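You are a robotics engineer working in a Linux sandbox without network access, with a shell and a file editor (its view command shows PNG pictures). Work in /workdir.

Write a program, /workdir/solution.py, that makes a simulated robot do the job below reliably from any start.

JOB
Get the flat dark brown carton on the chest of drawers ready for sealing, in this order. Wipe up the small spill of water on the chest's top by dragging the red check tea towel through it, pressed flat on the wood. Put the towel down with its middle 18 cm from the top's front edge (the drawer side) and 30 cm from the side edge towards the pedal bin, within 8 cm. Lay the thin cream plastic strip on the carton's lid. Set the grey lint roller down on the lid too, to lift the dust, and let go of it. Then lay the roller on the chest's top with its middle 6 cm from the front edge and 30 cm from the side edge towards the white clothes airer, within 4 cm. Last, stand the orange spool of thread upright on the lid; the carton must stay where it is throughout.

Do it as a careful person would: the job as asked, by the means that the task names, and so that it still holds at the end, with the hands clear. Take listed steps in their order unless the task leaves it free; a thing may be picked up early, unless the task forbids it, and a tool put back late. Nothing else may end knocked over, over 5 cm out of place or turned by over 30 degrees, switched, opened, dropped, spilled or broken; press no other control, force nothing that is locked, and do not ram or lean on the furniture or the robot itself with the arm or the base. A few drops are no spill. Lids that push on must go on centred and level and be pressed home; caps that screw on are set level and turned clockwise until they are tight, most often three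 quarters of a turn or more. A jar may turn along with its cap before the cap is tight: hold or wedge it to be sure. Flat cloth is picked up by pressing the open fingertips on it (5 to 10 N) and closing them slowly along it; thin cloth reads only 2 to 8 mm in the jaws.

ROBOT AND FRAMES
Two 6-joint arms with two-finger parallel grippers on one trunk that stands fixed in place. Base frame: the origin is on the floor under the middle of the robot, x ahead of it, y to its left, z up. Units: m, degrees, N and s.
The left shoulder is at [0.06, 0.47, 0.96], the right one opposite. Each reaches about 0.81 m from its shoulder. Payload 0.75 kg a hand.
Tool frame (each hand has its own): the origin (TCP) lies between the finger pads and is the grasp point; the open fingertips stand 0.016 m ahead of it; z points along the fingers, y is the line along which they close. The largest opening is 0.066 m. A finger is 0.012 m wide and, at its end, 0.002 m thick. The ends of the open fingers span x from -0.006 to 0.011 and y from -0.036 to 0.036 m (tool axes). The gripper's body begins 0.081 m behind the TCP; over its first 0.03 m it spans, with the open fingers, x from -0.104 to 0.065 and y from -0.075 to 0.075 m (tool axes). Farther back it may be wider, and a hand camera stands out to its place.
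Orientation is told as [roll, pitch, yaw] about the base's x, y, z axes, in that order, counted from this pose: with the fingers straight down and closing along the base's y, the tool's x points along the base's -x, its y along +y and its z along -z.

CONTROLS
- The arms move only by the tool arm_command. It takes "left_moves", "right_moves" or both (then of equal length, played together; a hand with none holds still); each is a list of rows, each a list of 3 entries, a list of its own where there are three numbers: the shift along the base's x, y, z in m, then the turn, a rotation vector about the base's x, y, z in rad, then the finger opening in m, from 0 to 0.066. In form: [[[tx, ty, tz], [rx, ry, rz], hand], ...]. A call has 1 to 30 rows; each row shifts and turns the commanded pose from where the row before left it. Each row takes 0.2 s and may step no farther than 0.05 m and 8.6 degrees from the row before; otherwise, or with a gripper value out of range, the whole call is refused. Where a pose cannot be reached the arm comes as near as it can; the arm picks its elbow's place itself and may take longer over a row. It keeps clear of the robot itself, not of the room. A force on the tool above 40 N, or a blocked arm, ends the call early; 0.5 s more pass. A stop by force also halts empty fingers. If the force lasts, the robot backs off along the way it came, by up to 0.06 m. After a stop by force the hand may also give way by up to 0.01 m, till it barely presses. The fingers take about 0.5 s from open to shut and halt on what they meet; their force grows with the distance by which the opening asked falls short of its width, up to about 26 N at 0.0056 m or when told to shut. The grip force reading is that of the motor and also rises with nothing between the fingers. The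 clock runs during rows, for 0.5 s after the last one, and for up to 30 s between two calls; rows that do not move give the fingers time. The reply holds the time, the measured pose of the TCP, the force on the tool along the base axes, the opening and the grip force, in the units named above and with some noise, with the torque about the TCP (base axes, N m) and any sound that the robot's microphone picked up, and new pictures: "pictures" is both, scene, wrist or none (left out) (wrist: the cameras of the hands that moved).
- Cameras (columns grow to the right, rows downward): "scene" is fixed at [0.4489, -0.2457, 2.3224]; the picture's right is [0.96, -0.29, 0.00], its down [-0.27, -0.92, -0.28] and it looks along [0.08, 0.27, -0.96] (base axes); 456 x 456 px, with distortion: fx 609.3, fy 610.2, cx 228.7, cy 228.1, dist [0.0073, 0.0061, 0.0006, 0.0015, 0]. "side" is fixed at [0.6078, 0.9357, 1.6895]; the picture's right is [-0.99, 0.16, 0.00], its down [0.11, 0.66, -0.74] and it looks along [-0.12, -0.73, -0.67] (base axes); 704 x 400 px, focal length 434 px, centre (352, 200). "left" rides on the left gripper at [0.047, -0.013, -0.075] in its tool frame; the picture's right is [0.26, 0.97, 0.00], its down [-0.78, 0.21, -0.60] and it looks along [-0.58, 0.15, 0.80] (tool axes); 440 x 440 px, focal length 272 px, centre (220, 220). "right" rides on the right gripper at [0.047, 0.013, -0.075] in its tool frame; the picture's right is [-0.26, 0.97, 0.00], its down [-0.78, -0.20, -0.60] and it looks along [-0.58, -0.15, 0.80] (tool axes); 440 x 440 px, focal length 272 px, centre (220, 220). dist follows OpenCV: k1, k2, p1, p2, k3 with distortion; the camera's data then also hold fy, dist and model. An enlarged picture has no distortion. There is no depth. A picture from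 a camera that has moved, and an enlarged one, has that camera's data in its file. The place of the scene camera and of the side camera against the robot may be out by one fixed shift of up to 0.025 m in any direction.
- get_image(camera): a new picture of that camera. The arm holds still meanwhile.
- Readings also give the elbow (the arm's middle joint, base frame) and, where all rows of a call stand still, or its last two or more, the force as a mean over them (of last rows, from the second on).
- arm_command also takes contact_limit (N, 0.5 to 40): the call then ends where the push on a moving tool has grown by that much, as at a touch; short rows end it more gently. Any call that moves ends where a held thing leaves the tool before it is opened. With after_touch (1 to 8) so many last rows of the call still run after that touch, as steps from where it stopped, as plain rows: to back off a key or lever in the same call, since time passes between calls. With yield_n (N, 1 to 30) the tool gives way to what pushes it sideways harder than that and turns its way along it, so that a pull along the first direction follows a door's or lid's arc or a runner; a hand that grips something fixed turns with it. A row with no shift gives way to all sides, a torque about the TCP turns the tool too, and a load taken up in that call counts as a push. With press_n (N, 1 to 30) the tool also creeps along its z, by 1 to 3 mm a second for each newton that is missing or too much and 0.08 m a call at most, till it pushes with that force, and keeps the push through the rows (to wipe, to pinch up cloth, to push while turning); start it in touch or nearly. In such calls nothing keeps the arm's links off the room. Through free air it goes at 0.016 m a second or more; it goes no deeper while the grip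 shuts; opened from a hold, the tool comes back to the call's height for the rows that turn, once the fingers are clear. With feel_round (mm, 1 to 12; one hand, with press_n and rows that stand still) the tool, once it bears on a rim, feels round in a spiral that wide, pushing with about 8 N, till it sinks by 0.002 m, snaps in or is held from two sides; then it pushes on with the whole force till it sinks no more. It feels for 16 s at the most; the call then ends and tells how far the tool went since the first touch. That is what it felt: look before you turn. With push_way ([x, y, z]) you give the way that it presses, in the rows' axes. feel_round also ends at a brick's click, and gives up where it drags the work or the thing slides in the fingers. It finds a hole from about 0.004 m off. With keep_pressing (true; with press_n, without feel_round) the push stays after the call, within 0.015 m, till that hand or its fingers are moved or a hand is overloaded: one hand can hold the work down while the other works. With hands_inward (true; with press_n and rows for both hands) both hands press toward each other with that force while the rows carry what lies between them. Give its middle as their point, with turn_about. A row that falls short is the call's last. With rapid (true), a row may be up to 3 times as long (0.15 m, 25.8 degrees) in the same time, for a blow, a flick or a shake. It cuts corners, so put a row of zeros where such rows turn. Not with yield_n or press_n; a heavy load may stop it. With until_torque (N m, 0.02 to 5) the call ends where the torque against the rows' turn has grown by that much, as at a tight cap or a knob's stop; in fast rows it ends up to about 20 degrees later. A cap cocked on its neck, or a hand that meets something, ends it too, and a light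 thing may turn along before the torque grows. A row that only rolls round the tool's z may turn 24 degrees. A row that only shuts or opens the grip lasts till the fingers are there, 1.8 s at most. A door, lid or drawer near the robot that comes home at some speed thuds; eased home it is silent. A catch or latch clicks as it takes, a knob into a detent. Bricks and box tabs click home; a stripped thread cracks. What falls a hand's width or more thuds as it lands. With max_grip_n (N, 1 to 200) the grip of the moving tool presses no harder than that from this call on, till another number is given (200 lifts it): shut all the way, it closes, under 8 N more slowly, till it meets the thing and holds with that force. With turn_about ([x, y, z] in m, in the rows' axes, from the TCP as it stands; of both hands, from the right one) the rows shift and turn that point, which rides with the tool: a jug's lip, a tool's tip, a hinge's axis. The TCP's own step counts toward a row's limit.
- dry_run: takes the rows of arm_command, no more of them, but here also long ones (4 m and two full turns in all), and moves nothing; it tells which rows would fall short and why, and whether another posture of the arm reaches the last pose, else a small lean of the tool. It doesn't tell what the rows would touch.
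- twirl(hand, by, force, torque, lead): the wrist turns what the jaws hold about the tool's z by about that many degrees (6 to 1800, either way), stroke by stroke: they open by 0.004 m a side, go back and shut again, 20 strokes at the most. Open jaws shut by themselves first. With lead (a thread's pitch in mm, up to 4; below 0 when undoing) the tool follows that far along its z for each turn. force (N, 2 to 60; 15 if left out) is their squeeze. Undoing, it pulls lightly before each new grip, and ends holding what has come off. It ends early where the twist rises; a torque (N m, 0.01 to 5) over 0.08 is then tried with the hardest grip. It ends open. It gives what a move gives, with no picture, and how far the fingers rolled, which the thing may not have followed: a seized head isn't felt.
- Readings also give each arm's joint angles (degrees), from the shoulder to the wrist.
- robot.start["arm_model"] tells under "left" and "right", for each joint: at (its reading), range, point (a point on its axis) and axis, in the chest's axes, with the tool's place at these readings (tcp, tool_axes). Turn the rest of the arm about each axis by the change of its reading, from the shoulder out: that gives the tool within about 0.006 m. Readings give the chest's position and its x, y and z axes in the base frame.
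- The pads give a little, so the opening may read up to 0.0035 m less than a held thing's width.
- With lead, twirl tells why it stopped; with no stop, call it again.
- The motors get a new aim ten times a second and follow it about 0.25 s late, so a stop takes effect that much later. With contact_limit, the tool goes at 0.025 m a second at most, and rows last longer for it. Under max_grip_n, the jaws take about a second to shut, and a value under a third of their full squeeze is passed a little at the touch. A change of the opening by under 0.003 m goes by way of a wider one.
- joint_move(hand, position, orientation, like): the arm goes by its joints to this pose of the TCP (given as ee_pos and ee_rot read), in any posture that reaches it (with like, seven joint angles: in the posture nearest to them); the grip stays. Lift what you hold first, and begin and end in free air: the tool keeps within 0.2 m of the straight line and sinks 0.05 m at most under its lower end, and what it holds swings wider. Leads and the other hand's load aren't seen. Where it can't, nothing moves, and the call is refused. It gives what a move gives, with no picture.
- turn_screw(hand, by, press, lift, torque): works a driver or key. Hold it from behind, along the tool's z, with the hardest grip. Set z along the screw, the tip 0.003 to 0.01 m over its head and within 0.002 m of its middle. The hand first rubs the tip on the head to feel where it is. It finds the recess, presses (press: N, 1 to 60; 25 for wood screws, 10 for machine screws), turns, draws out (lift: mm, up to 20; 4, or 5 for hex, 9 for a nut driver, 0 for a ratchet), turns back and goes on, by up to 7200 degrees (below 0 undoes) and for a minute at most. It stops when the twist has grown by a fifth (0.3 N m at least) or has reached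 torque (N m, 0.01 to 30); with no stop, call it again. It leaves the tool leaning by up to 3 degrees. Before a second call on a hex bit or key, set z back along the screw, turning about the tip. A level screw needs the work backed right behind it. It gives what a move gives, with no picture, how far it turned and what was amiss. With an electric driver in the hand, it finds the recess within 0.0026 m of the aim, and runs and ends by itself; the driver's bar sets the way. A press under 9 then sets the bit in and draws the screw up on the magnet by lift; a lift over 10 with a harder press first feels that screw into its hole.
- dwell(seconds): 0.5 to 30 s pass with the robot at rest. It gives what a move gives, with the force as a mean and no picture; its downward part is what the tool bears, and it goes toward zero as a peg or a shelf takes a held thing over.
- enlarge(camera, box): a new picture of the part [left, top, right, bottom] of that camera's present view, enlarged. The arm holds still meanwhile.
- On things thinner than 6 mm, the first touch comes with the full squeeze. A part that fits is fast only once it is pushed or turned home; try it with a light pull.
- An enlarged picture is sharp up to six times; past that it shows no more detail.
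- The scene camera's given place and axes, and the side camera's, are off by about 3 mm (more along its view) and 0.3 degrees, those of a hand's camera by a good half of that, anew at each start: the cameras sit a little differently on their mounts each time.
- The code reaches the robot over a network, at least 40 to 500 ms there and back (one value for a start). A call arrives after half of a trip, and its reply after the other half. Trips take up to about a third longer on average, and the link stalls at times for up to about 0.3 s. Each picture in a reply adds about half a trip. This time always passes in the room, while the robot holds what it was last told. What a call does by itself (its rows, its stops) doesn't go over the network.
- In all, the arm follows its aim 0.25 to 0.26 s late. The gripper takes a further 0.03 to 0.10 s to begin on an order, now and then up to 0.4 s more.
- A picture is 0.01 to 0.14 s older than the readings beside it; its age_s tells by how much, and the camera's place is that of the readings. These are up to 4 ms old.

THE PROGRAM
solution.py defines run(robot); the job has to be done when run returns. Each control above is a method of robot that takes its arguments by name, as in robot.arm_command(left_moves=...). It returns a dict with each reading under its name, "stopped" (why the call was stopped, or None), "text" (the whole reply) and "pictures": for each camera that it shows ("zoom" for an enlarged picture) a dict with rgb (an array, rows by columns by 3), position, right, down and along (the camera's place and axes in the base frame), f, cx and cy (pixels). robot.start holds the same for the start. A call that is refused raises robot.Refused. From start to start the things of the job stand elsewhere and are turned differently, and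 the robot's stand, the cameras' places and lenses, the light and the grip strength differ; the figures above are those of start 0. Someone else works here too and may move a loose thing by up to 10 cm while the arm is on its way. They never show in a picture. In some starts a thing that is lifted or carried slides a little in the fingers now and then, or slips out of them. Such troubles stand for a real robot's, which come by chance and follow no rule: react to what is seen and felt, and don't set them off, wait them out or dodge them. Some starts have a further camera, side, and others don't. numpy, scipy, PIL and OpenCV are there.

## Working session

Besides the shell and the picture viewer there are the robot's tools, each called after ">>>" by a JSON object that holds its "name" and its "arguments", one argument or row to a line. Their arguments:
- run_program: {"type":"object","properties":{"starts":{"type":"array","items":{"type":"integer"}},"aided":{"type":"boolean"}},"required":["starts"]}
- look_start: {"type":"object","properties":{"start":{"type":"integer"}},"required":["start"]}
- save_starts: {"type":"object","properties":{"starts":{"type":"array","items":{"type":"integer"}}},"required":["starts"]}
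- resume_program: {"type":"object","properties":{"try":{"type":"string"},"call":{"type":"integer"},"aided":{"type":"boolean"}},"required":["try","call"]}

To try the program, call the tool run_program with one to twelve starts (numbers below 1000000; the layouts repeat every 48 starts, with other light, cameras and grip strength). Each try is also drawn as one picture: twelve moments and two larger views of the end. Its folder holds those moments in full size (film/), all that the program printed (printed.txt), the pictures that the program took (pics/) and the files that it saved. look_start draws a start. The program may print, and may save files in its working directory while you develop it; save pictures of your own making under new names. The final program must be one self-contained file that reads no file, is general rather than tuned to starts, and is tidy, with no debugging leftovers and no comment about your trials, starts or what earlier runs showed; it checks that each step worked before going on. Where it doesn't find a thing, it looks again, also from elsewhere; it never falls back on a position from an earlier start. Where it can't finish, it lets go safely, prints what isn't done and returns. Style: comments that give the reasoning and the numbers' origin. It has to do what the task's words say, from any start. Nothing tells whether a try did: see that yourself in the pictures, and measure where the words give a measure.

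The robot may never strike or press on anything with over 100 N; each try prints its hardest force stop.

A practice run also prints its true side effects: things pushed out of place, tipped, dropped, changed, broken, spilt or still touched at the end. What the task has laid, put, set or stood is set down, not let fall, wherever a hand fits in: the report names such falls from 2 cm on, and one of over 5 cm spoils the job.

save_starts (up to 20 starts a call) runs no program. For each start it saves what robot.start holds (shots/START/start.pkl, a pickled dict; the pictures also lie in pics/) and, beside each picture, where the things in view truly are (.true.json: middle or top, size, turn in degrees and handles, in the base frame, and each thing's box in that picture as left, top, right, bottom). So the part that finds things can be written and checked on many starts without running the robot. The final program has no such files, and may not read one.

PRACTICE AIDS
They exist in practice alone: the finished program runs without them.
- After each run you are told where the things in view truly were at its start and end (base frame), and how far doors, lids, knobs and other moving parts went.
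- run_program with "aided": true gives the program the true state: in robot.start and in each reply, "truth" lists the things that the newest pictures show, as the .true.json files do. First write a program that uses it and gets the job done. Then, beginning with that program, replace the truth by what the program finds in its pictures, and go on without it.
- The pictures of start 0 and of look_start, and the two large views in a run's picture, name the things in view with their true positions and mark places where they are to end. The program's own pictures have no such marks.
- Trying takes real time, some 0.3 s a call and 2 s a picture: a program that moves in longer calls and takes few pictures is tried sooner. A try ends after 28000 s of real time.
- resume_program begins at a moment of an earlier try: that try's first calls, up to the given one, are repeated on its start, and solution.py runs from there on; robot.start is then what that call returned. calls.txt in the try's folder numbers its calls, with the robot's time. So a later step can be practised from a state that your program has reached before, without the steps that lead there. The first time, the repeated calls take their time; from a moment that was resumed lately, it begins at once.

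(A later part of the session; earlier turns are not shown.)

```bash
cd /workdir/dev; cat src/30_things.py
```

```text
# ------------------------------------------------------------------ finding the things
def box(length, width, height):
    return grid(*[(-size / 2, size / 2) for size in (length, width, height)])


def turned(*rings):
    """Corners of a round piece along x, from rings of (x, radius)."""
    angle = np.radians(np.arange(0, 360, 15))
    return np.array([[x, radius * np.cos(a), radius * np.sin(a)] for x, radius in rings for a in angle])


def rod(start, end, radius):
    return turned((start, radius), (end, radius))


@dataclass
class Part:
    """A convex piece of a thing."""
    corners: np.ndarray
    tint: tuple      # the mix of LIGHT, RED and WARM in which it stands out from wood, lid and floor
    low: tuple       # the range of its colour in light and shade, against the towel's white
    high: tuple


@dataclass(eq=False)
class Kind:
    """A thing's shape, with x along its length, and the ways in which it can rest."""
    name: str
    parts: list
    rests: list      # (height of its middle, its tilt about y, the yaws that look different)
    width: float = 0.0       # between the jaws
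    feet: tuple = (0,)       # x of the places that need support
    holds: tuple = (0,)      # x of the places to hold it by, the best first
    lean: float = 0          # how far the hand may lean about its length
    roomy: float = 0.06      # a safe distance from its feet to an edge
    sharp: float = 0.0       # the edge_score from which a hand's camera is sure of it
    details: tuple = ()      # convex pieces that show in a close view, where they differ from the parts

    def resting(self, rest, x, y, floor, yaw):
        height, tilt, _ = self.rests[rest]
        return flat(x, y, floor + height, yaw) @ Pose(np.zeros(3), Rotation.from_euler("y", tilt, True).as_matrix())


STRIP = Kind("strip", [Part(box(0.17, 0.014, 0.012), (1, -4, 0), (-0.5, -0.08, -0.2), (1, 0.04, 0.15))],
             rests=[(0.006, 0, np.arange(0, 180, 4.0))], width=0.014, feet=(-0.07, 0.07),
             holds=(0, 0.02, -0.02, 0.04, -0.04, 0.06, -0.06), lean=12, roomy=0.03, sharp=0.8)
# The roller's weight is in its head, so its handle hovers level. It is held there too: by the
# handle, the narrow pads cannot keep it from swinging head down.
HANDLE = turned((-0.113, 0.005), (-0.108, 0.0105), (-0.099, 0.0138), (-0.066, 0.0152), (0.005, 0.0102))
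ROLLER = Kind("roller", [Part(rod(0.005, 0.105, 0.0258), (1, -4, -1), (-0.9, -0.06, -0.25), (0.5, 0.04, 0.06)),
                         Part(HANDLE, (0, -4, -3), (-1.4, -0.04, -0.3), (-0.1, 0.06, 0.02))],
              rests=[(0.0255, 0, np.arange(0, 360, 6.0))], width=0.051, feet=(0.005, 0.08),
              holds=(0.035, 0.02, 0.05, 0.06), lean=24, sharp=0.6)
SPOOL = Kind("spool", [Part(rod(-0.0215, 0.0215, 0.014), (0.6, -4, 0.8), (-2.5, -3, 0.15), (1, 0, 5))],
             rests=[(0.0215, -90, np.zeros(1)), (0.014, 0, np.arange(0, 180, 15.0))], width=0.022, holds=(0.004,),
             sharp=0.65, details=(rod(0.019, 0.0215, 0.0142), rod(-0.019, 0.019, 0.0127), rod(-0.0215, -0.019, 0.0142)))
BOX = Kind("carton", [Part(box(*CARTON[:2], 0) + UP * CARTON[2] / 2, None, (-1.5, -0.06, -0.08), (-0.4, 0.035, 0.2))],
           rests=[(CARTON[2] / 2, 0, np.arange(0, 180, 3.0))])


def outline(corners, eye, count=40):
    """Evenly spaced points on the outline that a convex piece shows to an eye, and their outward normals."""
    middle = corners.mean(0)
    ray = unit(middle - eye)
    across = np.linalg.svd(ray[None])[2][1:]
    seen = (corners - eye) @ across.T / np.maximum((corners - eye) @ ray, 0.002)[:, None]
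    order = cv2.convexHull(seen.astype(np.float32), returnPoints=False)[:, 0]
    start, end = corners[order], corners[np.roll(order, -1)]
    length = np.linalg.norm(seen[np.roll(order, -1)] - seen[order], axis=1) + 1e-9
    at = np.interp((np.arange(count) + 0.5) / count * length.sum(), np.r_[0, np.cumsum(length)], np.arange(len(order) + 1))
    edge = at.astype(int)
    points = start[edge] + (at - edge)[:, None] * (end - start)[edge]
    normals = unit(np.cross((end - start)[edge], points - eye))
    return points, normals * np.sign(np.sum(normals * (points - middle), 1, keepdims=True))


def rim_score(view, kind, pose, shifts, width, hidden=None):
    """How well the thing's outline fits at pose + each shift: 1 where all of it is an edge of the right sense.

    Only differences of colour count, so this serves in any camera and light. Rim points that
    `hidden` (an image) covers are left out, but more than half must be seen for a full score.
    """
    total = seen = 0
    free = np.float32(np.ones(view.shape) if hidden is None else ~hidden)
    for part in kind.parts:
        points, normals = outline(pose.world(part.corners), view.camera.p, 80 if kind is BOX else 40)
        inside, outside = (view.pixels(shifts[:, None] + points + side * width * normals) for side in (-1, 1))
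        step = read(view.colour, inside) - read(view.colour, outside)
        # The lid is lighter than the wood in one place and darker in another: any change counts for it.
        step = np.linalg.norm(step * (1, 5, 2), axis=-1) if part.tint is None else step @ part.tint
        valid = (read(free, inside) > 0.99) & (read(free, outside) > 0.99)
        total = total + np.sum(np.tanh(step / 0.6) * valid, 1)
        seen = seen + valid.mean(1) / len(kind.parts)
    return total / (len(kind.parts) * len(points) * np.maximum(seen, 0.6))


def edge_score(view, kind, pose, shifts, width, hidden=None):
    """Like rim_score, but for close views, where light and background can give an edge either sense.

    What counts is that the colour changes more across the outline than right beside it.
    """
    total = seen = count = 0
    free = np.float32(np.ones(view.shape) if hidden is None else ~hidden)
    nearer = np.zeros(view.shape, bool)
    pieces = [pose.world(corners) for corners in kind.details or [part.corners for part in kind.parts]]
    for corners in sorted(pieces, key=lambda piece: np.linalg.norm(piece.mean(0) - view.camera.p)):
        points, normals = outline(corners, view.camera.p, 60)
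        shows = view.sample(nearer, points) < 0.5
        nearer = nearer | covers(view, corners)
        pixels = np.array([view.pixels(shifts[:, None] + points + side * width * normals) for side in (-3, -1, 1, 3)])
        inner, across, outer = np.linalg.norm(np.diff(read(view.colour, pixels) * (1, 3, 2), axis=0), axis=-1)
        valid = shows & np.all(read(free, pixels) > 0.99, 0)
        total = total + np.sum(np.tanh(np.maximum(across - np.minimum(inner, outer), 0) / 0.25) * valid, 1)
        seen, count = seen + valid.sum(1), count + shows.sum()
    return total / np.maximum(seen, count / 2)


def likeness(view, part, white):
    """An image that is near 1 where the part's colour shows."""
    within = np.minimum(view.colour - white - part.low, part.high - (view.colour - white))
    return np.prod(ramp(within / (0.2, 0.02, 0.05), -1, 1), -1).astype(np.float32)


def colour_score(view, kind, pose, shifts, images):
    """The share of the thing's inside that has its colour."""
    score = 0
    for part, image in zip(kind.parts, images):
        corners = pose.world(part.corners)
        rim, middle = outline(corners, view.camera.p, 12)[0], corners.mean(0)
        inner = np.vstack([middle + share * (rim - middle) for share in (0.25, 0.65)])
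        score = score + view.sample(image, shifts[:, None] + inner).mean(1) / len(images)
    return score


def refine(view, kind, pose, reach, turn, hidden=None, score=rim_score, by_hand=False):
    """The best fit within about `reach` and `turn` degrees of pose, and its score.

    A hand's camera is near enough for an error of its own height to show, so there the height may
    vary too. It also sees things end on, so a shift must pay for itself, or the fit would drift.
    """
    first = pose.p
    pixel = np.linalg.norm(pose.p - view.camera.p) / view.focal
    length = np.linalg.norm(kind.parts[0].corners[:, :2], axis=1).max()
    step = 0.003
    while True:
        shifts = grid(steps(reach, step), steps(reach, step), steps(step * by_hand, step))
        fine = np.degrees(step / length)
        poses = [pose.twisted(np.r_[np.radians(a) * UP, 0, 0, 0]) for a in steps(turn * (pose.R[2, 0] < 0.7), fine)]
        scores = np.array([score(view, kind, each, shifts, max(step, 1.5 * pixel), hidden) for each in poses])
        drift = np.sum(((pose.p + shifts - first) / (0.05, 0.05, 0.016)) ** 2, 1)
        which, where = np.unravel_index(np.argmax(scores - by_hand * drift), scores.shape)
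        pose = poses[which].shifted(shifts[where])
        if step < 0.001:
            return pose, scores[which, where]
        reach, turn, step = step, fine, step / 2


def search(view, kind, white, places, hidden=None):
    """The best fit of a thing whose foot is at one of `places`: (pose, score from 0 to 1)."""
    images = [likeness(view, part, white) for part in kind.parts]
    if hidden is not None:
        images = [image * ~hidden for image in images]
    best = []
    for rest, (height, _, yaws) in enumerate(kind.rests if len(places) else ()):
        # The middle of the thing lies on or right beside its first part, which rules out most places at once.
        middles = places + UP * (height + kind.parts[0].corners[:, 2].mean())
        spots = places[view.sample(cv2.dilate(images[0], disc(3)), middles) > 0.5]
        for yaw in yaws if len(spots) else ():
            pose = kind.resting(rest, *spots.mean(0), yaw)
            shifts = spots - spots.mean(0)
            colour = colour_score(view, kind, pose, shifts, images)
            keep = np.argsort(-colour)[:300]
            score = colour[keep] * rim_score(view, kind, pose, shifts[keep], 0.008 if kind is BOX else 0.004, hidden)
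            best.append((score.max(), pose.shifted(shifts[keep[np.argmax(score)]])))
    fits = [(None, 0.0)]
    for _, pose in sorted(best, key=lambda b: -b[0])[:4]:
        pose, score = refine(view, kind, pose, 0.009, 3, hidden)
        fits.append((pose, score * colour_score(view, kind, pose, np.zeros((1, 3)), images)[0]))
    return max(fits, key=lambda fit: fit[1])


def covers(view, corners):
    """The pixels that a convex piece takes up; none if it reaches behind the camera."""
    if view.camera.local(corners)[:, 2].min() < 0.005:
        return np.zeros(view.shape, bool)
    hull = cv2.convexHull(np.round(view.pixels(corners)).astype(np.int32))
    return cv2.fillConvexPoly(np.zeros(view.shape, np.uint8), hull, 1) > 0


def redness(view):
    """An image that is near 1 on the towel's red lines: red pixels with a much lighter one close by."""
    light = view.colour[..., LIGHT]
    cloth = cv2.dilate(light, disc(6)) > np.percentile(light, 90) - 0.9
    return ramp(view.colour[..., RED] - np.median(view.colour[..., RED]), 0.13, 0.4) * cloth


def find_towel(view, sheet):
    """The cells of the sheet that the towel covers, and the colour of its white. None if not seen."""
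    cells = sheet.points(TOP + 0.002)
    colour, lines = view.sample(view.colour, cells), view.sample(redness(view), cells) > 0.5
    # The lines are up to 0.08 m apart and end at the hem, so closing the gaps gives the cloth.
    pad = round(0.06 / sheet.cell)
    wide = np.pad(cv2.morphologyEx(lines.astype(np.uint8), cv2.MORPH_OPEN, np.ones((2, 2))), pad) > 0
    closed = ndimage.distance_transform_edt(ndimage.distance_transform_edt(~wide) < pad) > pad - 1
    core = biggest(closed[pad:-pad, pad:-pad])
    plain = core & ~grow(lines, 0.006 / sheet.cell)
    if plain.sum() * sheet.cell ** 2 < 0.01:
        return None
    white = np.median(colour[plain], 0)
    # Beyond the outermost lines, the hem is what is light and not the colour of glaring wood.
    pale = (colour[..., LIGHT] > white[LIGHT] - 0.55) & (colour[..., RED] < white[RED] + 0.04)
    cloth = np.uint8(core | grow(core, 0.025 / sheet.cell) & pale)
    cloth = cv2.morphologyEx(cv2.morphologyEx(cloth, cv2.MORPH_CLOSE, disc(2)), cv2.MORPH_OPEN, disc(4))
    return ndimage.binary_fill_holes(biggest(cloth > 0)), white


def dullness(view, sheet, bare):
    """For each cell, how much less red it is than nearly all the bare wood 0.045 m round it.

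    Water greys the wood, by 0.04 under glare and 0.25 elsewhere. Glare, shadows and edges also
    change the colour, but not against all sides of a patch so small.
    """
    colour = view.sample(view.colour, sheet.points(TOP))
    weight = blur(bare, 0.005 / sheet.cell)
    red = blur((colour[..., RED] + colour[..., WARM]) * bare, 0.005 / sheet.cell) / np.maximum(weight, 1e-3)
    angles = np.radians(np.arange(0, 360, 22.5))
    ring = np.array([ndimage.shift(np.where(weight > 0.6, red, np.inf), 0.045 / sheet.cell * np.array([np.cos(a), np.sin(a)]),
                                   order=0, cval=np.inf) for a in angles])
    ring.sort(0)
    return blur(np.where((weight > 0.9) & np.isfinite(ring[8]), np.maximum(ring[1] - red, 0), 0), 0.008 / sheet.cell)
```

```bash
cd /workdir/dev; cat src/50_arm.py src/55_calib.py
```

```text
# ------------------------------------------------------------------ the arms
# From the robot's description and its arm model.
SHOULDER = {"left": np.array([0.06, 0.47, 0.96]), "right": np.array([0.06, -0.47, 0.96])}
UPPER_ARM, FOREARM, HAND = 0.306, 0.30, 0.20
DOWN = np.diag([-1.0, 1.0, -1.0])          # fingers straight down, closing along y
OPEN, TIP = 0.066, 0.016
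# At this height the fingertips pass 0.035 m over the roller lying on the lid, the highest thing there is.
TRAVEL = LID + 0.051 + TIP + 0.035


def tool_axes(yaw, tilt, lean=0):
    """Fingers tilted forward along the heading `yaw`, then leaning sideways about that heading."""
    angles = np.stack(np.broadcast_arrays(yaw, lean, -np.asarray(tilt)), -1)
    return Rotation.from_euler("ZXY", angles, degrees=True).as_matrix() @ DOWN


def heading(vector):
    return np.degrees(np.arctan2(vector[..., 1], vector[..., 0]))


def angle_about(axis, a, b):
    return np.degrees(np.arctan2(np.sum(np.cross(a, b) * axis, -1), np.sum(a * b, -1)))


class Posture:
    """How an arm stands, elbow up, to have its tool at a pose (or at a stack of them)."""

    def __init__(self, side, pose):
        self.shoulder, self.fingers, self.jaws = SHOULDER[side], pose.R[..., 2], pose.R[..., 1]
        self.wrist = pose.p - HAND * self.fingers
        to_wrist = self.wrist - self.shoulder
        self.reach = np.linalg.norm(to_wrist, axis=-1)
        out = unit(to_wrist * (1, 1, 0))
        cosine = (UPPER_ARM ** 2 + self.reach ** 2 - FOREARM ** 2) / (2 * UPPER_ARM * self.reach)
        rise = (np.arcsin(to_wrist[..., 2] / self.reach) + np.arccos(np.clip(cosine, -1, 1)))[..., None]
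        self.elbow = self.shoulder + UPPER_ARM * (np.cos(rise) * out + np.sin(rise) * UP)
        self.forearm = unit(self.wrist - self.elbow)
        self.hinge = np.cross(UP, out)
        self.wrist_hinge = unit(np.cross(self.forearm, self.fingers))

    def cost(self):
        """0 for an easy posture, over 100 for one that the arm cannot take.

        The wrist gets 0.606 m from the shoulder at most, bends 126 degrees and rolls 175. Towards
        full stretch the joints' friction reads as 20 to 30 N, close to the force that stops a call.
        """
        bend = angle_about(self.wrist_hinge, self.forearm, self.fingers)
        twist = np.abs(angle_about(self.forearm, self.hinge, self.wrist_hinge))
        roll = np.abs(angle_about(self.fingers, self.wrist_hinge, self.jaws))
        beyond = (self.reach > 0.596) | (self.reach < 0.2) | (bend > 121) | (bend < 15) | (twist > 110) | (roll > 163)
        return (8 * ramp(self.reach, 0.5, 0.596) ** 3 + (twist / 60) ** 2 + (roll / 130) ** 2
                + 2 * ramp(bend, 108, 121) + 2 * ramp(bend, 40, 18) + 1000 * beyond)

    def errors(self, tcp):
        """The twist of the tool for a unit of each error: the six joints' zeros, then a shift of the frame.

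        The units are the spreads of these errors: the light wrist joints are off by degrees, and
        the scene camera, which sets the frame, by up to 0.025 m.
        """
        axes = np.array([UP, self.hinge, self.hinge, self.forearm, self.wrist_hinge, self.fingers])
        points = np.array([self.shoulder, self.shoulder, self.elbow, self.wrist, self.wrist, self.wrist])
        joints = np.hstack([axes, np.cross(axes, tcp - points)]).T * np.radians([1, 0.6, 0.6, 3, 2, 2.5])
        return np.hstack([joints, np.vstack([np.zeros((3, 3)), np.diag([0.015, 0.015, 0.004])])])


def glide(side, start, end, count):
    """`count` poses on the straight way from start to end, and the cost of the worst posture among them.

    The hand swings about the vertical, so that what it holds stays level, and takes the way round
    that its wrist allows.
    """
    share = np.arange(1, count + 1)[:, None] / count
    turn = Rotation.from_matrix(end.R @ start.R.T).as_quat(canonical=True)
    yaw = 2 * np.degrees(np.arctan2(turn[2], turn[3]))
    rest = Rotation.from_matrix(turn_z(-yaw) @ end.R @ start.R.T).as_rotvec()
    ways = []
    for swing in [yaw] + [yaw - 360 * np.sign(yaw)] * int(abs(yaw) > 30):
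        axes = turn_z(share[:, 0] * swing) @ Rotation.from_rotvec(share * rest).as_matrix() @ start.R
        poses = Pose(start.p + share * (end.p - start.p), axes)
        posture = Posture(side, poses)
        wraps = np.abs(np.diff(angle_about(posture.fingers, posture.wrist_hinge, posture.jaws))) > 180
        cost = posture.cost()
        ways.append((poses, cost.max() + cost.mean() / 10 + 5000 * wraps.any() + abs(swing) / 360))
    return min(ways, key=lambda way: way[1])


def away(hand):
    """The way along which a hand comes and goes: along its fingers, but no flatter than 45 degrees."""
    back, jaws = -hand.R[..., 2], hand.R[..., 1]
    steepest = unit(UP - jaws * jaws[..., 2:])
    rise = np.sum(back * steepest, -1, keepdims=True)
    return unit(back + np.maximum(np.sqrt(np.maximum(1 - rise ** 2, 0)) - rise, 0) * steepest)


def raised(hand, height):
    """The hand drawn away until it is at least that high."""
    way = away(hand)
    return hand.shifted(np.maximum(height - hand.p[..., 2], 0)[..., None] * way / way[..., 2:])


class Arm:
    """One arm, moved by its true pose.

    Every move is reckoned from where the hand is, not from where it was told to be. The soft joints'
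    sag is thus carried along, and their friction can only make a move fall short, which `settle` mends.
    """

    def __init__(self, robot, side):
        self.robot, self.side = robot, side
        self.errors = np.zeros(9)
        self.white = None        # the towel's white in this hand's camera, known once the arm is calibrated
        self.opening, self.parked = OPEN, False
        self.note(robot.start)

    def note(self, reply):
        self.reply = reply
        axes = Rotation.from_euler("xyz", reply[self.side + "_ee_rot"], degrees=True).as_matrix() @ DOWN
        self.reading = Pose(np.array(reply[self.side + "_ee_pos"], float), axes)
        self.gap = reply[self.side + "_finger_gap"]

    def error(self, pose):
        return Posture(self.side, pose).errors(pose.p) @ self.errors

    @property
    def pose(self):
        return self.reading.twisted(self.error(self.reading))

    def look(self):
        """A new picture from the hand's camera, seen from the hand's true pose."""
        return View(self.robot.get_image(camera=self.side)["pictures"][self.side], self.pose @ self.reading.inverse())

    def follow(self, *goals, speed=0.15, opening=None, pause=0, **options):
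        """Goes through the goals on straight ways, at `speed` m/s or less. Returns why it stopped early, if it did."""
        last, rows = self.reading, []
        for goal in goals:
            aim = goal.twisted(-self.error(goal.twisted(-self.error(goal))))
            trial = glide(self.side, last, aim, 24)[0]
            turn = Rotation.from_matrix(trial.R[1] @ trial.R[0].T).magnitude() * 24
            # A row takes 0.2 s and may turn 8.6 degrees.
            count = int(max(np.linalg.norm(aim.p - last.p) / (0.2 * speed), np.degrees(turn) / 7.5)) + 1
            way = glide(self.side, last, aim, count)[0] if count > 3 else glide(self.side, last, aim, 12)[0][12 // count - 1::12 // count]
            for k in range(count):
                rows.append([(way.p[k] - last.p).tolist(), Rotation.from_matrix(way.R[k] @ last.R.T).as_rotvec().tolist()])
                last = way[k]
        rows += [[[0, 0, 0], [0, 0, 0]]] * pause
        openings = np.linspace(self.opening, self.opening if opening is None else opening, len(rows) + 1)[1:]
        rows = [row + [float(gap)] for row, gap in zip(rows, openings)]
        self.opening, self.parked = openings[-1], False
        while rows:
            part, rows = rows[:30], rows[30:]
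            self.note(self.robot.arm_command(**{self.side + "_moves": part}, **options))
            dbg('move', self, goals[-1] if goals else None, len(part), options)  #DBG
            if self.reply["stopped"]:
                return self.reply["stopped"]
        return None

    def settle(self, goal, within, tries=4, **options):
        """Goes to the goal and corrects until the hand is within that distance of it. Tells whether it is."""
        for _ in range(tries):
            self.follow(goal, **options)
            if np.linalg.norm(self.pose.p - goal.p) < within:
                return True
        return False

    def reach(self, goal, **options):
        """A move through free air. Friction alone can stop a call, so the arm has three tries to get near the goal."""
        if not self.settle(goal, 0.025, 3, **options):
            raise Hitch(f"the {self.side} arm is held up")

    def travel(self, goal, **options):
        """Takes the hand up, across above everything on the chest and down to the goal."""
        if self.pose.p[2] < TRAVEL - 0.02:
            self.reach(raised(self.pose, TRAVEL + 0.01))
        self.reach(raised(goal, TRAVEL), speed=0.22, **options)
        if goal.p[2] < TRAVEL:
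            self.reach(goal, speed=0.12)

    def park(self):
        """Takes the hand over the robot's own platform, out of the scene camera's way."""
        if not self.parked:
            way = np.sign(SHOULDER[self.side][1])
            self.travel(Pose(np.array([0.1, 0.19 * way, 1.15]), tool_axes(-80 * way, 0)), opening=OPEN)
            self.parked = True


# The outside of the hand in tool axes. A finger (y from its inner face) tapers from 0.027 m thick
# to its tip; behind the fingers come the rail, the camera on +x, a bracket on -x and the wrist.
FINGER = np.array([[side * np.interp(z, (-0.054, -0.02, TIP), (0.028, 0.013, 0.006)), np.interp(z, (-0.034, TIP), (0.027, 0.002)), z]
                   for z in np.arange(TIP, -0.06, -0.01) for side in (-1, 1)])
BODY = np.vstack([grid((-0.03, 0.03), steps(0.076, 0.038), (-0.072,)), grid((0.065,), (-0.035, 0, 0.035), (-0.078, -0.11)),
                  grid((-0.104,), (-0.03, 0.03), (-0.10,)), grid((-0.15,), (-0.03, 0.03), (-0.12,)),
                  grid((-0.045, 0.045), (-0.045, 0.045), (-0.14, -0.2))])


def fingers(gap):
    """Points on the outside of both fingers for an opening, or for an array of openings."""
    one = FINGER + np.asarray(gap)[..., None, None] / 2 * np.array([0, 1, 0])
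    return np.concatenate([one, one * (1, -1, 1)], -2)


# ------------------------------------------------------------------ where a hand truly is
def finger_mask(view, arm):
    """The pixels of a hand camera's picture that the hand's own fingers take up."""
    finger = FINGER + (0, arm.gap / 2, 0)
    finger = np.vstack([finger, finger * (1, 0, 1) + (0, arm.gap / 2, 0), grid((-0.03,), (arm.gap / 2, 0.07), (-0.08,))])
    return grow(covers(view, arm.pose.world(finger)) | covers(view, arm.pose.world(finger * (1, -1, 1))), 9)


def correlation(a, b, weight):
    """Weighted correlation along the last axis."""
    weight = weight / (weight.sum(-1, keepdims=True) + 1e-9)
    a, b = (x - np.sum(x * weight, -1, keepdims=True) for x in (a, b))
    return np.sum(a * b * weight, -1) / np.sqrt(np.sum(a * a * weight, -1) * np.sum(b * b * weight, -1) + 1e-9)


class Pattern:
    """The towel's red lines and its hem as the scene camera maps them: a target for the hand cameras."""

    def __init__(self, view, sheet, towel):
        self.sheet, self.cells = sheet, sheet.points(TOP + 0.002)
        self.lines = view.sample(redness(view), self.cells) * towel
        self.towel, self.near = towel, grow(towel, 0.03 / sheet.cell)

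    def sharpness(self, camera, focal):
        """A weight for each cell: the lines are 0.005 m wide, so they fade where a pixel covers more."""
        ray = self.cells - camera.p
        footprint = np.sum(ray * ray, -1) / np.abs(ray[..., 2]) / focal
        return self.near / (1 + (footprint / 0.004) ** 2)

    def rough(self, view, hand, free, red):
        """Twists of the hand that bring the picture near the map, the likeliest first."""
        cells, weight = self.cells[::5, ::5], self.sharpness(view.camera, view.focal)[::5, ::5]
        use = weight > 0
        wanted = [blur(image, 4)[::5, ::5][use] for image in (self.lines, self.towel)]
        light = view.colour[..., LIGHT] - np.percentile(view.colour[..., LIGHT], 95)
        images = np.dstack([blur(red, 6), blur(np.maximum(ramp(light, -1.1, -0.5), red), 3), free])
        twists = grid(*[np.radians(steps(7.5, 2.5))] * 3, steps(0.018, 0.018), steps(0.018, 0.018), [0])
        back = Rotation.from_rotvec(twists[:, :3]).as_matrix()
        seen = view.sample(images, (cells[use] - hand.p - twists[:, None, 3:]) @ back + hand.p)
        score = sum(correlation(seen[..., k], wanted[k], seen[..., 2] * weight[use]) for k in (0, 1))
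        return twists[np.argsort(-score)[:3]]

    def align(self, view, hand, free, red, twist):
        """Gauss-Newton from a rough twist: (twist, information matrix, correlation of picture and map)."""
        prior = np.diag(1 / np.array([0.1] * 3 + [0.03] * 2 + [0.015]) ** 2)
        for sigma in (0.012, 0.012, 0.008, 0.008, 0.005, 0.005, 0.003, 0.003, 0.003):
            true = hand.twisted(twist)
            camera = true @ hand.inverse() @ view.camera
            seen, valid = cv2.split(view.sample(np.dstack([red, free]), hand.world(true.local(self.cells))))
            sigma /= self.sheet.cell
            weight = self.sharpness(camera, view.focal) * valid * blur(valid, sigma) ** 4
            use = weight > 0.02
            if use.sum() < 500:
                return twist, None, 0.0
            seen, wanted = blur(seen * valid, sigma), blur(self.lines * valid, sigma)
            seen *= np.sum(weight * wanted) / (np.sum(weight * seen) + 1e-9)
            # A twist moves each ray; where the ray meets the top, it slides over the map's slope.
            slope = np.dstack(np.gradient((seen + wanted) / 2, self.sheet.cell))[use] @ self.sheet.frame.R[:, :2].T
            ray = self.cells[use] - camera.p
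            slope[:, 2] = -np.sum(slope * ray, 1) / ray[:, 2]
            J = np.hstack([np.cross(self.cells[use] - true.p, slope), slope])
            # Neighbouring cells err together (blur, waves in the cloth), so some 200 count as one.
            weighted = J.T * weight[use] / (200 * np.average((seen - wanted)[use] ** 2, weights=weight[use]))
            twist = twist + np.linalg.solve(weighted @ J + prior, weighted @ (seen - wanted)[use] - prior @ twist)
        return twist, weighted @ J, correlation(seen[use], wanted[use], weight[use])

    def sight(self, arm, view, hidden):
        """What a picture from the hand says of its pose: (twist from the reading, information, match from 0 to 1)."""
        hand, free, red = arm.pose, np.float32(~hidden), redness(view)
        starts = [np.zeros(6)] + ([] if arm.white is not None else list(self.rough(view, hand, free, red)))
        twist, weight, match = max((self.align(view, hand, free, red, start) for start in starts), key=lambda fit: fit[2])
        true = hand.twisted(twist)
        return np.r_[Rotation.from_matrix(true.R @ arm.reading.R.T).as_rotvec(), true.p - arm.reading.p], weight, match

    def white(self, view):
        """The colour of the cloth between the lines, as a hand's camera has it."""
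        colours = view.sample(view.colour, self.cells[self.towel & ~grow(self.lines > 0.3, 4)])
        return np.median(colours[colours[:, LIGHT] > colours[:, LIGHT].max() - 0.5], 0)

    def unmoved(self, view):
        """Whether a new scene picture shows the lines where they were mapped, as far as no arm hides them."""
        lines = view.sample(redness(view), self.cells) * self.near
        return np.sum(lines * grow(self.lines > 0.3, 2)) > 0.7 * np.sum(lines)
```

```bash
cd /workdir/dev; cat src/60_plan.py src/70_eyes.py
```

```text
# ------------------------------------------------------------------ planning
HOVER = 0.09             # the last look is taken from here: the open fingers are then still above the lid
CARRY = 0.04             # a carried thing clears the lid, and the strip on it, by more than the arm's sag
IMPOSSIBLE = 300         # costs from here on mean that something cannot be done


def box_distance(points, boxes):
    """From each set of points (the last axis but one) to the nearest of some boxes, each a pose and a size."""
    columns = np.ascontiguousarray(points.reshape(-1, 3).T, np.float32)
    least = np.inf
    for pose, size in boxes:
        out = np.abs(np.float32(pose.R.T) @ columns - np.float32(pose.p @ pose.R)[:, None]) - np.float32(size)[:, None] / 2
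        least = np.minimum(least, np.sum(np.maximum(out, 0) ** 2, 0))
    return np.sqrt(least.reshape(points.shape[:-1]).min(-1))


def cramp(distance, roomy=0.02):
    """The cost of coming this near to something. The hands are placed to about 0.003 m."""
    return 8 * ramp(distance, roomy, 0.003) ** 2 + 1000 * (distance < 0.003)


def boxes_of(kind, pose):
    """A box round each part of a thing."""
    ends = [(part.corners.min(0), part.corners.max(0)) for part in kind.parts]
    return [(pose.shifted(pose.R @ (low + high) / 2), high - low) for low, high in ends]


def skin(kind):
    """Points along the long edges of a thing's boxes."""
    ends = [(part.corners.min(0), part.corners.max(0)) for part in kind.parts]
    return np.vstack([grid(np.linspace(low[0], high[0], 7), (low[1], high[1]), (low[2], high[2])) for low, high in ends])


@dataclass
class Spots:
    """Poses that a thing could be put in, and the cost of each."""
    poses: Pose
    cost: np.ndarray
    on_lid: bool

    def plus(self, cost):
        possible = self.cost + cost < IMPOSSIBLE
        return Spots(self.poses[possible], (self.cost + cost)[possible], self.on_lid)

    def off(self, point):
        return np.linalg.norm((self.poses.p - point)[:, :2], axis=1)


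class Room:
    """What is known of the chest and the things on it."""

    def __init__(self, chest):
        self.chest = chest
        self.sheet = Sheet(chest, (0, -CHEST[1] / 2), (CHEST[0], CHEST[1] / 2), 0.002)
        self.top = chest.shifted(chest.R[:, 0] * CHEST[0] / 2)
        self.carton = self.towel = None
        self.things = {}
        self.sides = []          # of the arms that are calibrated

    def at(self, place, height=TOP):
        """A point given by its distance from the front edge and to the left of the middle."""
        return self.chest.world(np.r_[place, height - TOP])

    def on_lid(self, pose):
        return pose.p[..., 2] > LID

    def inside(self, points, lid):
        """How far inside the lid's edges, or the top's, the points are."""
        frame, size = (self.carton, CARTON[:2]) if lid else (self.top, CHEST)
        return (size / 2 - np.abs(frame.local(points)[..., :2])).min(-1)

    def margin(self, kind, poses, lid):
        return self.inside(poses.world(np.outer(kind.feet, (1, 0, 0))), lid).min(-1)

    def obstacles(self, but, lid):
        """Boxes for all that stands up from the top (or from the lid), apart from one thing."""
        wall = self.top.shifted(self.top.R[:, 0] * (CHEST[0] / 2 + 0.5)), (1, 3, 3)
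        airer = self.top.shifted(-self.top.R[:, 1] * (CHEST[1] / 2 + 0.65)), (CHEST[0], 1, 3)   # it stands over 0.15 m off
        things = [b for kind, pose in self.things.items() if kind is not but for b in boxes_of(kind, pose)]
        return [wall, airer] + things + ([] if lid else [(self.carton, CARTON)])

    def distance(self, points, but, lid):
        return box_distance(points, self.obstacles(but, lid))

    def hand_cost(self, hands, gap, but, lid):
        """For the room that the hand has at these poses. The fingers may come down to the surface, the rest may not."""
        below = [(self.carton, CARTON), (self.top.shifted(-UP / 2), np.r_[CHEST, 1])]
        room = box_distance(hands.world(BODY), below + self.obstacles(but, True))
        return np.maximum(cramp(room - 0.004), cramp(self.distance(hands.world(fingers(gap)), but, lid)))

    def spots(self, kind, frame, along, across, turn, lid):
        """The poses in which the thing has support and room, on a grid of places and yaws."""
        x, y, yaw = grid(along, across, np.arange(0, 360, turn)).T
        x, y, _ = frame.world(np.c_[x, y, 0 * x]).T
        poses = kind.resting(0, x, y, LID if lid else TOP, yaw + frame.yaw)
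        margin = self.margin(kind, poses, lid)
        return Spots(poses, 6 * ramp(margin, kind.roomy, 0.018) ** 2 + 1000 * (margin < 0.02), lid).plus(
            cramp(self.distance(poses.world(skin(kind)), kind, lid), 0.025))

    def lid_spots(self, kind):
        spots = self.spots(kind, self.carton, steps(0.15, 0.015), steps(0.075, 0.015), 15, True)
        return spots.plus(6 * spots.off(self.carton.p))

    def goal_spots(self):
        """For the roller: near the goal, with its head on bare wood. Half of the tolerance is left for errors."""
        spots = self.spots(ROLLER, self.chest, *(g + steps(0.02, 0.005) for g in ROLLER_GOAL), 10, False)
        off = spots.off(self.at(ROLLER_GOAL))
        bare = ndimage.distance_transform_edt(~self.towel) * self.sheet.cell
        bare = self.sheet.sample(bare, spots.poses.world(np.outer(np.linspace(0.005, 0.105, 5), (1, 0, 0)))).min(1)
        return spots.plus(3 * (off / 0.02) ** 2 + 1000 * (off > 0.021) + 25 * ramp(bare, 0.025, 0) ** 2)

    def relay_spots(self, kind):
        """Places on the top where a thing can wait for a new grasp. The roller's goal is not among them."""
        spots = self.spots(kind, self.chest, np.arange(0.03, 0.2, 0.02), steps(0.3, 0.02), 15, False)
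        return spots.plus(1000 * (spots.off(self.at(ROLLER_GOAL)) < ROLLER_WITHIN + 0.012))


@dataclass
class Plan:
    side: str
    grip: Pose        # of the hand in the thing's axes
    gap: float        # of the open jaws
    height: float     # at which the thing's underside is carried
    target: Pose
    cost: float


def lifted(side, hands, things, kind, height):
    """The hands raised until the undersides of the things that they hold are at that height.

    An arm that is far out also draws in, so that lifting does not stretch it further.
    """
    rise = height - things.world(skin(kind))[..., 2].min(-1)
    wrist = hands.p - HAND * hands.R[..., 2] - SHOULDER[side]
    out, reach = np.linalg.norm(wrist[..., :2], axis=-1), np.maximum(np.linalg.norm(wrist, axis=-1), 0.55)
    pull = np.maximum(out - np.sqrt(np.maximum(reach ** 2 - (wrist[..., 2] + rise) ** 2, 0)), 0)
    return hands.shifted(rise[..., None] * UP - pull[..., None] * unit(wrist * (1, 1, 0)))


def carrying_height(*on_lid):
    """No higher than the ends of the way call for, so that a thing that slips does not fall far."""
    return (LID if any(on_lid) else TOP) + CARRY


def grips(room, kind, thing, coarse=False):
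    """The ways to close across a thing that rests like this: the hand in the thing's axes, its opening, a cost."""
    upright = thing.R[2, 0] > 0.7
    yaws = np.arange(0, 360, 15) if upright else thing.yaw + np.array([0, 180])
    leans = kind.lean * steps(1, 1 if coarse or not kind.lean else 1 / 3)
    gaps = np.minimum(kind.width + np.array([0.04, 0.028, 0.02, 0.014]), OPEN)
    tilts = np.arange(-50, 71, 10 if coarse or upright else 5)
    holds = np.unique([min(kind.holds), max(kind.holds)]) if coarse else kind.holds
    yaw, tilt, lean, hold, gap = grid(yaws, tilts, np.unique(leans), holds, np.unique(gaps)).T
    hands = Pose(thing.world(np.outer(hold, (1, 0, 0))), tool_axes(yaw, tilt, lean))
    # On a low thing the fingertips reach the surface before the thing is level with the grasp point.
    # One that starts beyond an edge stays higher still, or it could catch on that edge as it closes.
    floor, roof = np.percentile(thing.world(skin(kind))[:, 2], (0, 100))
    tips = hands.world(fingers(gap))
    least = floor + np.where(room.inside(tips, room.on_lid(thing)) < 0.004, 0.005, 0.002)
    hands = raised(hands, hands.p[:, 2] + (least - tips[..., 2]).max(-1))
    # Shut on the thing, both fingertips should be below its middle.
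    higher = hands.world(fingers(kind.width))[..., 2].reshape(len(gap), 2, -1).min(-1).max(-1)
    own = box_distance(hands.world(BODY), boxes_of(kind, thing))
    cost = ((tilt / 35) ** 2 + 2 * (lean / max(kind.lean, 1)) ** 2 + ((hold - kind.holds[0]) / 0.04) ** 2
            + 2.5 * ((gaps[0] - gap) / 0.026) ** 2 + cramp(own - 0.004) + 5 * ramp((higher - floor) / (roof - floor), 0.35, 0.8) ** 2)
    return thing.inverse() @ hands[cost < IMPOSSIBLE], gap[cost < IMPOSSIBLE], cost[cost < IMPOSSIBLE]


def holding_cost(room, kind, side, things, grip, gap, height):
    """For coming down to things with a grip, or setting them down: the worst posture and the least room."""
    hands = things @ grip
    stations = (hands.shifted(0.02 * UP), 1), (lifted(side, hands, things, kind, height), 0.8), (raised(hands, TRAVEL), 0.4)
    cost = np.max([Posture(side, station).cost() * weight for station, weight in stations], 0)
    able = cost < IMPOSSIBLE
    if able.any():
        hands, gap, lid = hands[able], np.broadcast_to(gap, able.shape)[able], np.all(room.on_lid(things))
        ways = 0 * UP, 0.025 * UP, 0.03 * away(hands), 0.06 * away(hands)
        cost[able] += np.max([room.hand_cost(hands.shifted(way), gap, kind, lid) for way in ways], 0)
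    return cost


def carrying_cost(room, kind, side, grip, ends, height):
    """For the postures and the room on the way up from one end, across and down to the other."""
    low = [(end @ grip).shifted(0.025 * UP) for end in ends]
    high = [lifted(side, end @ grip, end, kind, height) for end in ends]
    legs = [glide(side, a, b, count) for a, b, count in ((high[0], low[0], 5), (*high, 24), (high[1], low[1], 5))]
    near = min(room.distance(np.hstack([(way @ grip.inverse()).world(skin(kind)), way.world(BODY)]), kind, False).min()
               for way, _ in legs)
    return 0.6 * legs[1][1] + cramp(near) / 2


def with_sequel(room, kind, spots, later, otherwise):
    """The spots, each with the added cost of the best move from there to one of the later spots.

    Where there is no such move, `otherwise` is added.
    """
    grip, gap, cost = grips(room, kind, kind.resting(0, *room.top.p, 0), coarse=True)
    height = carrying_height(spots.on_lid, later.on_lid)
    onward = np.full(len(spots.cost), float(otherwise))
    for side in room.sides if len(later.cost) else ():
        ends = holding_cost(room, kind, side, later.poses[:, None], grip, gap, height) + later.cost[:, None]
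        end = ends.min(0) + cost
        best = np.argsort(end)[:min(60, np.sum(end < IMPOSSIBLE))]
        if len(best) and len(onward):
            starts = holding_cost(room, kind, side, spots.poses[:, None], grip[best], gap[best], height)
            onward = np.minimum(onward, np.min(starts + end[best], 1))
    return spots.plus(onward)


def plan_move(room, kind, spots):
    """The cheapest way for one hand to take the thing to one of the spots; None if there is none."""
    thing, targets = room.things[kind], spots.poses
    height = carrying_height(room.on_lid(thing), spots.on_lid)
    all_grips, all_gaps, grip_cost = grips(room, kind, thing)
    plans = []
    for side in room.sides if len(spots.cost) else ():
        pick = grip_cost + holding_cost(room, kind, side, thing, all_grips, all_gaps, height)
        able = np.argsort(pick)[:min(1000, np.sum(pick < IMPOSSIBLE))]
        if not len(able):
            continue
        grip, gap, pick = all_grips[able], all_gaps[able], pick[able]
        # All pairs of grip and spot are first ranked by the reach alone, which is quick.
        reach = np.linalg.norm(targets.world(grip.p - HAND * grip.R[..., 2]) + 0.02 * UP - SHOULDER[side], axis=-1)
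        too_flat = targets.R[:, 2] @ grip.R[..., 2].T > -0.3
        rough = spots.cost[:, None] + pick + 8 * ramp(reach, 0.5, 0.596) ** 3 + 1000 * ((reach > 0.596) | too_flat)
        t, g = np.unravel_index(np.argsort(rough, axis=None)[:min(6000, np.sum(rough < IMPOSSIBLE))], rough.shape)
        cost = spots.cost[t] + pick[g] + holding_cost(room, kind, side, targets[t], grip[g], gap[g], height)
        for k in np.argsort(cost)[:min(40, np.sum(cost < IMPOSSIBLE))]:
            way = carrying_cost(room, kind, side, grip[g[k]], (thing, targets[t[k]]), height)
            plans.append(Plan(side, grip[g[k]], gap[g[k]], height, targets[t[k]], cost[k] + way))
    return min((plan for plan in plans if plan.cost < IMPOSSIBLE), key=lambda plan: plan.cost, default=None)


def plan_drag(room, places, turns):
    """A cost, a hand and its poses for pressing on the towel at these places while turning by these angles."""
    ways = []
    yaws, tilts = np.arange(0, 360, 10), np.arange(0, 60, 5)
    for side in room.sides:
        costs, stations = [], []
        for place, turn in zip(places, turns):
            yaw, tilt = grid(yaws + turn, tilts).T
            hands = Pose(np.tile(room.at(place), (len(yaw), 1)), tool_axes(yaw, tilt))
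            hands = hands.shifted((TOP - hands.world(fingers(0.0))[..., 2].min(-1))[:, None] * UP)
            cost = (np.maximum(Posture(side, hands).cost(), 0.4 * Posture(side, raised(hands, TRAVEL)).cost()) + (tilt / 35) ** 2
                    + room.hand_cost(hands, 0.0 if stations else OPEN, None, False)).reshape(len(yaws), -1)
            costs.append(cost.min(1))
            stations.append(hands[np.arange(len(yaws)) * len(tilts) + cost.argmin(1)])
        cost = np.max(costs, 0) + np.mean(costs, 0)
        ways.append((cost.min(), side, [station[cost.argmin()] for station in stations]))
    return min(ways, key=lambda way: way[0])


def plan_look(side, point, turn=0, liked=0):
    """A pose above everything from which the hand's camera sees the point, as near and steeply as the arm allows.

    The camera looks 37 degrees further ahead than the fingers point, and sees as far to either side.
    `turn` and the `liked` tilt vary the posture.
    """
    x, y, z, tilt = grid(np.arange(0.2, 0.6, 0.02), steps(0.8, 0.02), (TRAVEL, TRAVEL + 0.04), liked + np.arange(0, 35, 5)).T
    sight = point - np.c_[x, y, z + 0.075]
    slant = np.degrees(np.arctan2(np.linalg.norm(sight[:, :2], axis=1), -sight[:, 2]))
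    out = heading(np.c_[x, y] - SHOULDER[side][:2])
    hands = Pose(np.c_[x, y, z], tool_axes(heading(sight) + turn, tilt))
    aside = (heading(sight) - out + 180) % 360 - 180
    cost = (Posture(side, hands).cost() + ((slant - 22 - tilt) / 12) ** 2 + (slant / 25) ** 2 + ((tilt - liked) / 25) ** 2
            + (aside / 90) ** 2 + 1000 * (x > point[0]))
    return hands[np.argmin(cost)]


# ------------------------------------------------------------------ looking
# Each arm's errors are its six joints' zeros and the shift of the frame, which both arms share.
ERRORS = {"left": np.r_[0:6, 12:15], "right": np.r_[6:15]}


def close_look(arm, kind, expected, reach):
    """The pose of a thing as the hand's camera sees it, or None if it is not within about `reach` of the expected one."""
    view = arm.look()
    hidden = finger_mask(view, arm)
    pose, score = refine(view, kind, expected, reach, 3, hidden, edge_score, True)
    # A long thing that has been pushed lengthwise still fits with its sides, but better further along.
    along = np.outer(steps(0.1, 0.004), pose.R[:, 0] * (1, 1, 0))
    rival = pose.shifted(along[np.argmax(edge_score(view, kind, pose, along, 0.003, hidden))])
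    rival, better = refine(view, kind, rival, 0.006, 3, hidden, edge_score, True)
    pushed = better > score + 0.05 and np.linalg.norm(rival.p - pose.p) > 0.012
    dbg('close', score, better, np.linalg.norm(rival.p - pose.p))  #DBG
    # From close by, part of the outline is in the hand's own shadow, which costs a little of the score.
    return pose if score > kind.sharp - 0.04 and not pushed else None


class Eyes:
    """Keeps the room up to date from the cameras."""

    def __init__(self, robot, arms):
        self.robot, self.arms = robot, arms
        self.room = self.move = self.scene = self.white = None
        # The normal equations for the arms' errors; they begin as the prior, 1 for each.
        self.normal, self.total = np.eye(15), np.zeros(15)

    def overview(self):
        return View(self.robot.get_image(camera="scene")["pictures"]["scene"], self.move)

    def zoom(self, point, half):
        """An enlarged scene picture that reaches `half` m to all sides of a point."""
        size = self.scene.shape[0]
        reach = min(half * self.scene.focal / self.scene.camera.local(point)[2], size / 2)
        x, y = np.clip(self.scene.pixels(point), reach, size - reach)
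        frame = [int(v) for v in (x - reach, y - reach, x + reach, y + reach)]
        return View(self.robot.enlarge(camera="scene", box=frame)["pictures"]["zoom"], self.move)

    def survey(self):
        """Takes both hands out of the way and finds the towel, the carton and the three things."""
        for arm in self.arms.values():
            arm.park()
        for _ in range(3):
            picture = self.robot.get_image(camera="scene")["pictures"]["scene"]
            if self.room is None:
                found = find_chest(picture)
                if found is None:
                    continue
                self.room, self.move = Room(found[0]), found[1]
            self.scene = View(picture, self.move)
            towel = find_towel(self.scene, self.room.sheet)
            if towel is not None:
                self.room.towel, self.white = towel
                if self.find_carton():
                    break
        else:
            raise GiveUp("the chest with the towel and the carton is not to be seen")
        for kind in (ROLLER, SPOOL, STRIP):
            self.find(kind)
        dbg('survey', self)  #DBG

    def find_carton(self):
        room = self.room
        pose, score = (None, 0) if room.carton is None else refine(self.scene, BOX, room.carton, 0.006, 1)
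        if score < 0.5:
            pose, score = search(self.scene, BOX, self.white, room.sheet.points(TOP)[::4, ::4].reshape(-1, 3))
        if score > 0.25:
            room.carton = pose
        return score > 0.25

    def places(self):
        """Points 0.004 m apart on the lid and on the rest of the top."""
        places = self.room.sheet.points(TOP)[::2, ::2].reshape(-1, 3)
        on_lid = np.all(np.abs(self.room.carton.local(places)[:, :2]) < CARTON[:2] / 2, 1)
        return places + np.outer(on_lid, UP * CARTON[2])

    def hiding(self, view, kind, on_lid):
        """The pixels in which a thing cannot show: those of the other things and, if it is lower, of the lid."""
        pieces = [pose.world(part.corners) for other, pose in self.room.things.items()
                  if other is not kind for part in other.parts]
        if not on_lid:
            pieces.append(self.room.carton.world(BOX.parts[0].corners))
        return np.any([covers(view, piece) for piece in pieces] + [np.zeros(view.shape, bool)], 0)

    def seek(self, view, kind, white, places, hidden=False):
        """The likeliest pose of the thing at these places, and its score."""
        on_lid = places[:, 2] > LID - 0.01
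        return max((search(view, kind, white, places[on_lid == lid], hidden | self.hiding(view, kind, lid))
                    for lid in (False, True)), key=lambda fit: fit[1])

    def find(self, kind):
        """Looks for the thing where it should be, then everywhere. Each likely pose is put to the test of a close-up."""
        room, last = self.room, self.room.things.pop(kind, None)
        places = self.places()

        def near(pose):
            return np.linalg.norm((places - pose.p)[:, :2], axis=1) < 0.025

        # The towel's own stripes pass for a pale thing, so on the towel is the last place to look.
        cloth = (room.sheet.sample(grow(room.towel, 1), places) > 0.5) & (places[:, 2] < LID - 0.01)
        untried = np.ones(len(places), bool)
        for among in ([] if last is None else [near(last)]) + [~cloth, ~cloth, ~cloth, cloth]:
            guess, score = self.seek(self.scene, kind, self.white, places[among & untried])
            if score < 0.1:
                continue
            view = self.zoom(guess.p, 0.07 if kind is SPOOL else 0.15)
            pose, score = self.seek(view, kind, self.white, places[near(guess)])
            if score > 0.15:
                pose, sharp = refine(view, kind, pose, 0.003, 1, self.hiding(view, kind, room.on_lid(pose)), edge_score)
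                dbg('find', self, kind, pose, score, sharp)  #DBG
                if sharp > kind.sharp:
                    room.things[kind] = pose
                    return
            untried &= ~near(guess)

    def find_by_hand(self, arm, kind):
        """Searches a new picture of the hand's camera for the thing. Tells whether it is there."""
        view = arm.look()
        hidden = finger_mask(view, arm)
        pose, score = self.seek(view, kind, arm.white, self.places(), hidden)
        if score > 0.1:
            pose, sharp = refine(view, kind, pose, 0.003, 1, hidden | self.hiding(view, kind, self.room.on_lid(pose)), edge_score, True)
            dbg('find', self, kind, pose, score, sharp)  #DBG
            if sharp > kind.sharp:
                self.room.things[kind] = pose
        return kind in self.room.things

    def blocked(self, view):
        """The pixels in which the carton and the things hide the top."""
        return self.hiding(view, None, False) | covers(view, self.room.carton.world(box(*CARTON)))

    def towel_middle(self):
        return self.room.sheet.flat[self.room.towel].mean(0)

    def wet(self, view, hidden=False):
        """The dullness of the bare wood that a camera sees."""
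        sheet = self.room.sheet
        # The towel's pale hem is found to about 0.01 m.
        covered = grow(self.room.towel, 0.01 / sheet.cell) | (view.sample(~(hidden | self.blocked(view)), sheet.points(TOP)) < 0.99)
        return dullness(view, sheet, ~grow(np.pad(covered[1:-1, 1:-1], 1, constant_values=True), 0.008 / sheet.cell))

    def calibrate(self, arm):
        """Lets the hand look at the towel from three postures. False if the towel is no longer as mapped."""
        room = self.room
        middle = room.at(self.towel_middle())
        pattern = Pattern(self.zoom(middle, 0.3), room.sheet, room.towel)
        for turn, tilt in ((-15, 0), (0, 30), (15, 10)):
            arm.travel(plan_look(arm.side, middle, turn, tilt))
            view, hand = arm.look(), arm.pose
            if not pattern.unmoved(self.overview()):
                return False
            twist, weight, match = pattern.sight(arm, view, finger_mask(view, arm) | self.blocked(view))
            dbg('sight', arm, twist, match)  #DBG
            # A good fit correlates by 0.7 to 0.99. Sag and play, which no constant error of a
            # joint explains, add some 0.3 degrees and 0.0015 m to its uncertainty.
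            if match > 0.6:
                play = np.diag(np.r_[[np.radians(0.3)] * 3, [0.0015] * 3] ** 2)
                weight = np.linalg.inv(np.linalg.inv(weight + np.eye(6)) + play)
                J = np.zeros((6, 15))
                J[:, ERRORS[arm.side]] = Posture(arm.side, arm.reading).errors(arm.reading.p)
                self.normal += J.T @ weight @ J
                self.total += J.T @ weight @ twist
                for each in self.arms.values():
                    each.errors = np.linalg.solve(self.normal, self.total)[ERRORS[each.side]]
                view.camera = arm.pose @ hand.inverse() @ view.camera
                arm.white = pattern.white(view)
        dbg('calibrated', arm)  #DBG
        return True
```

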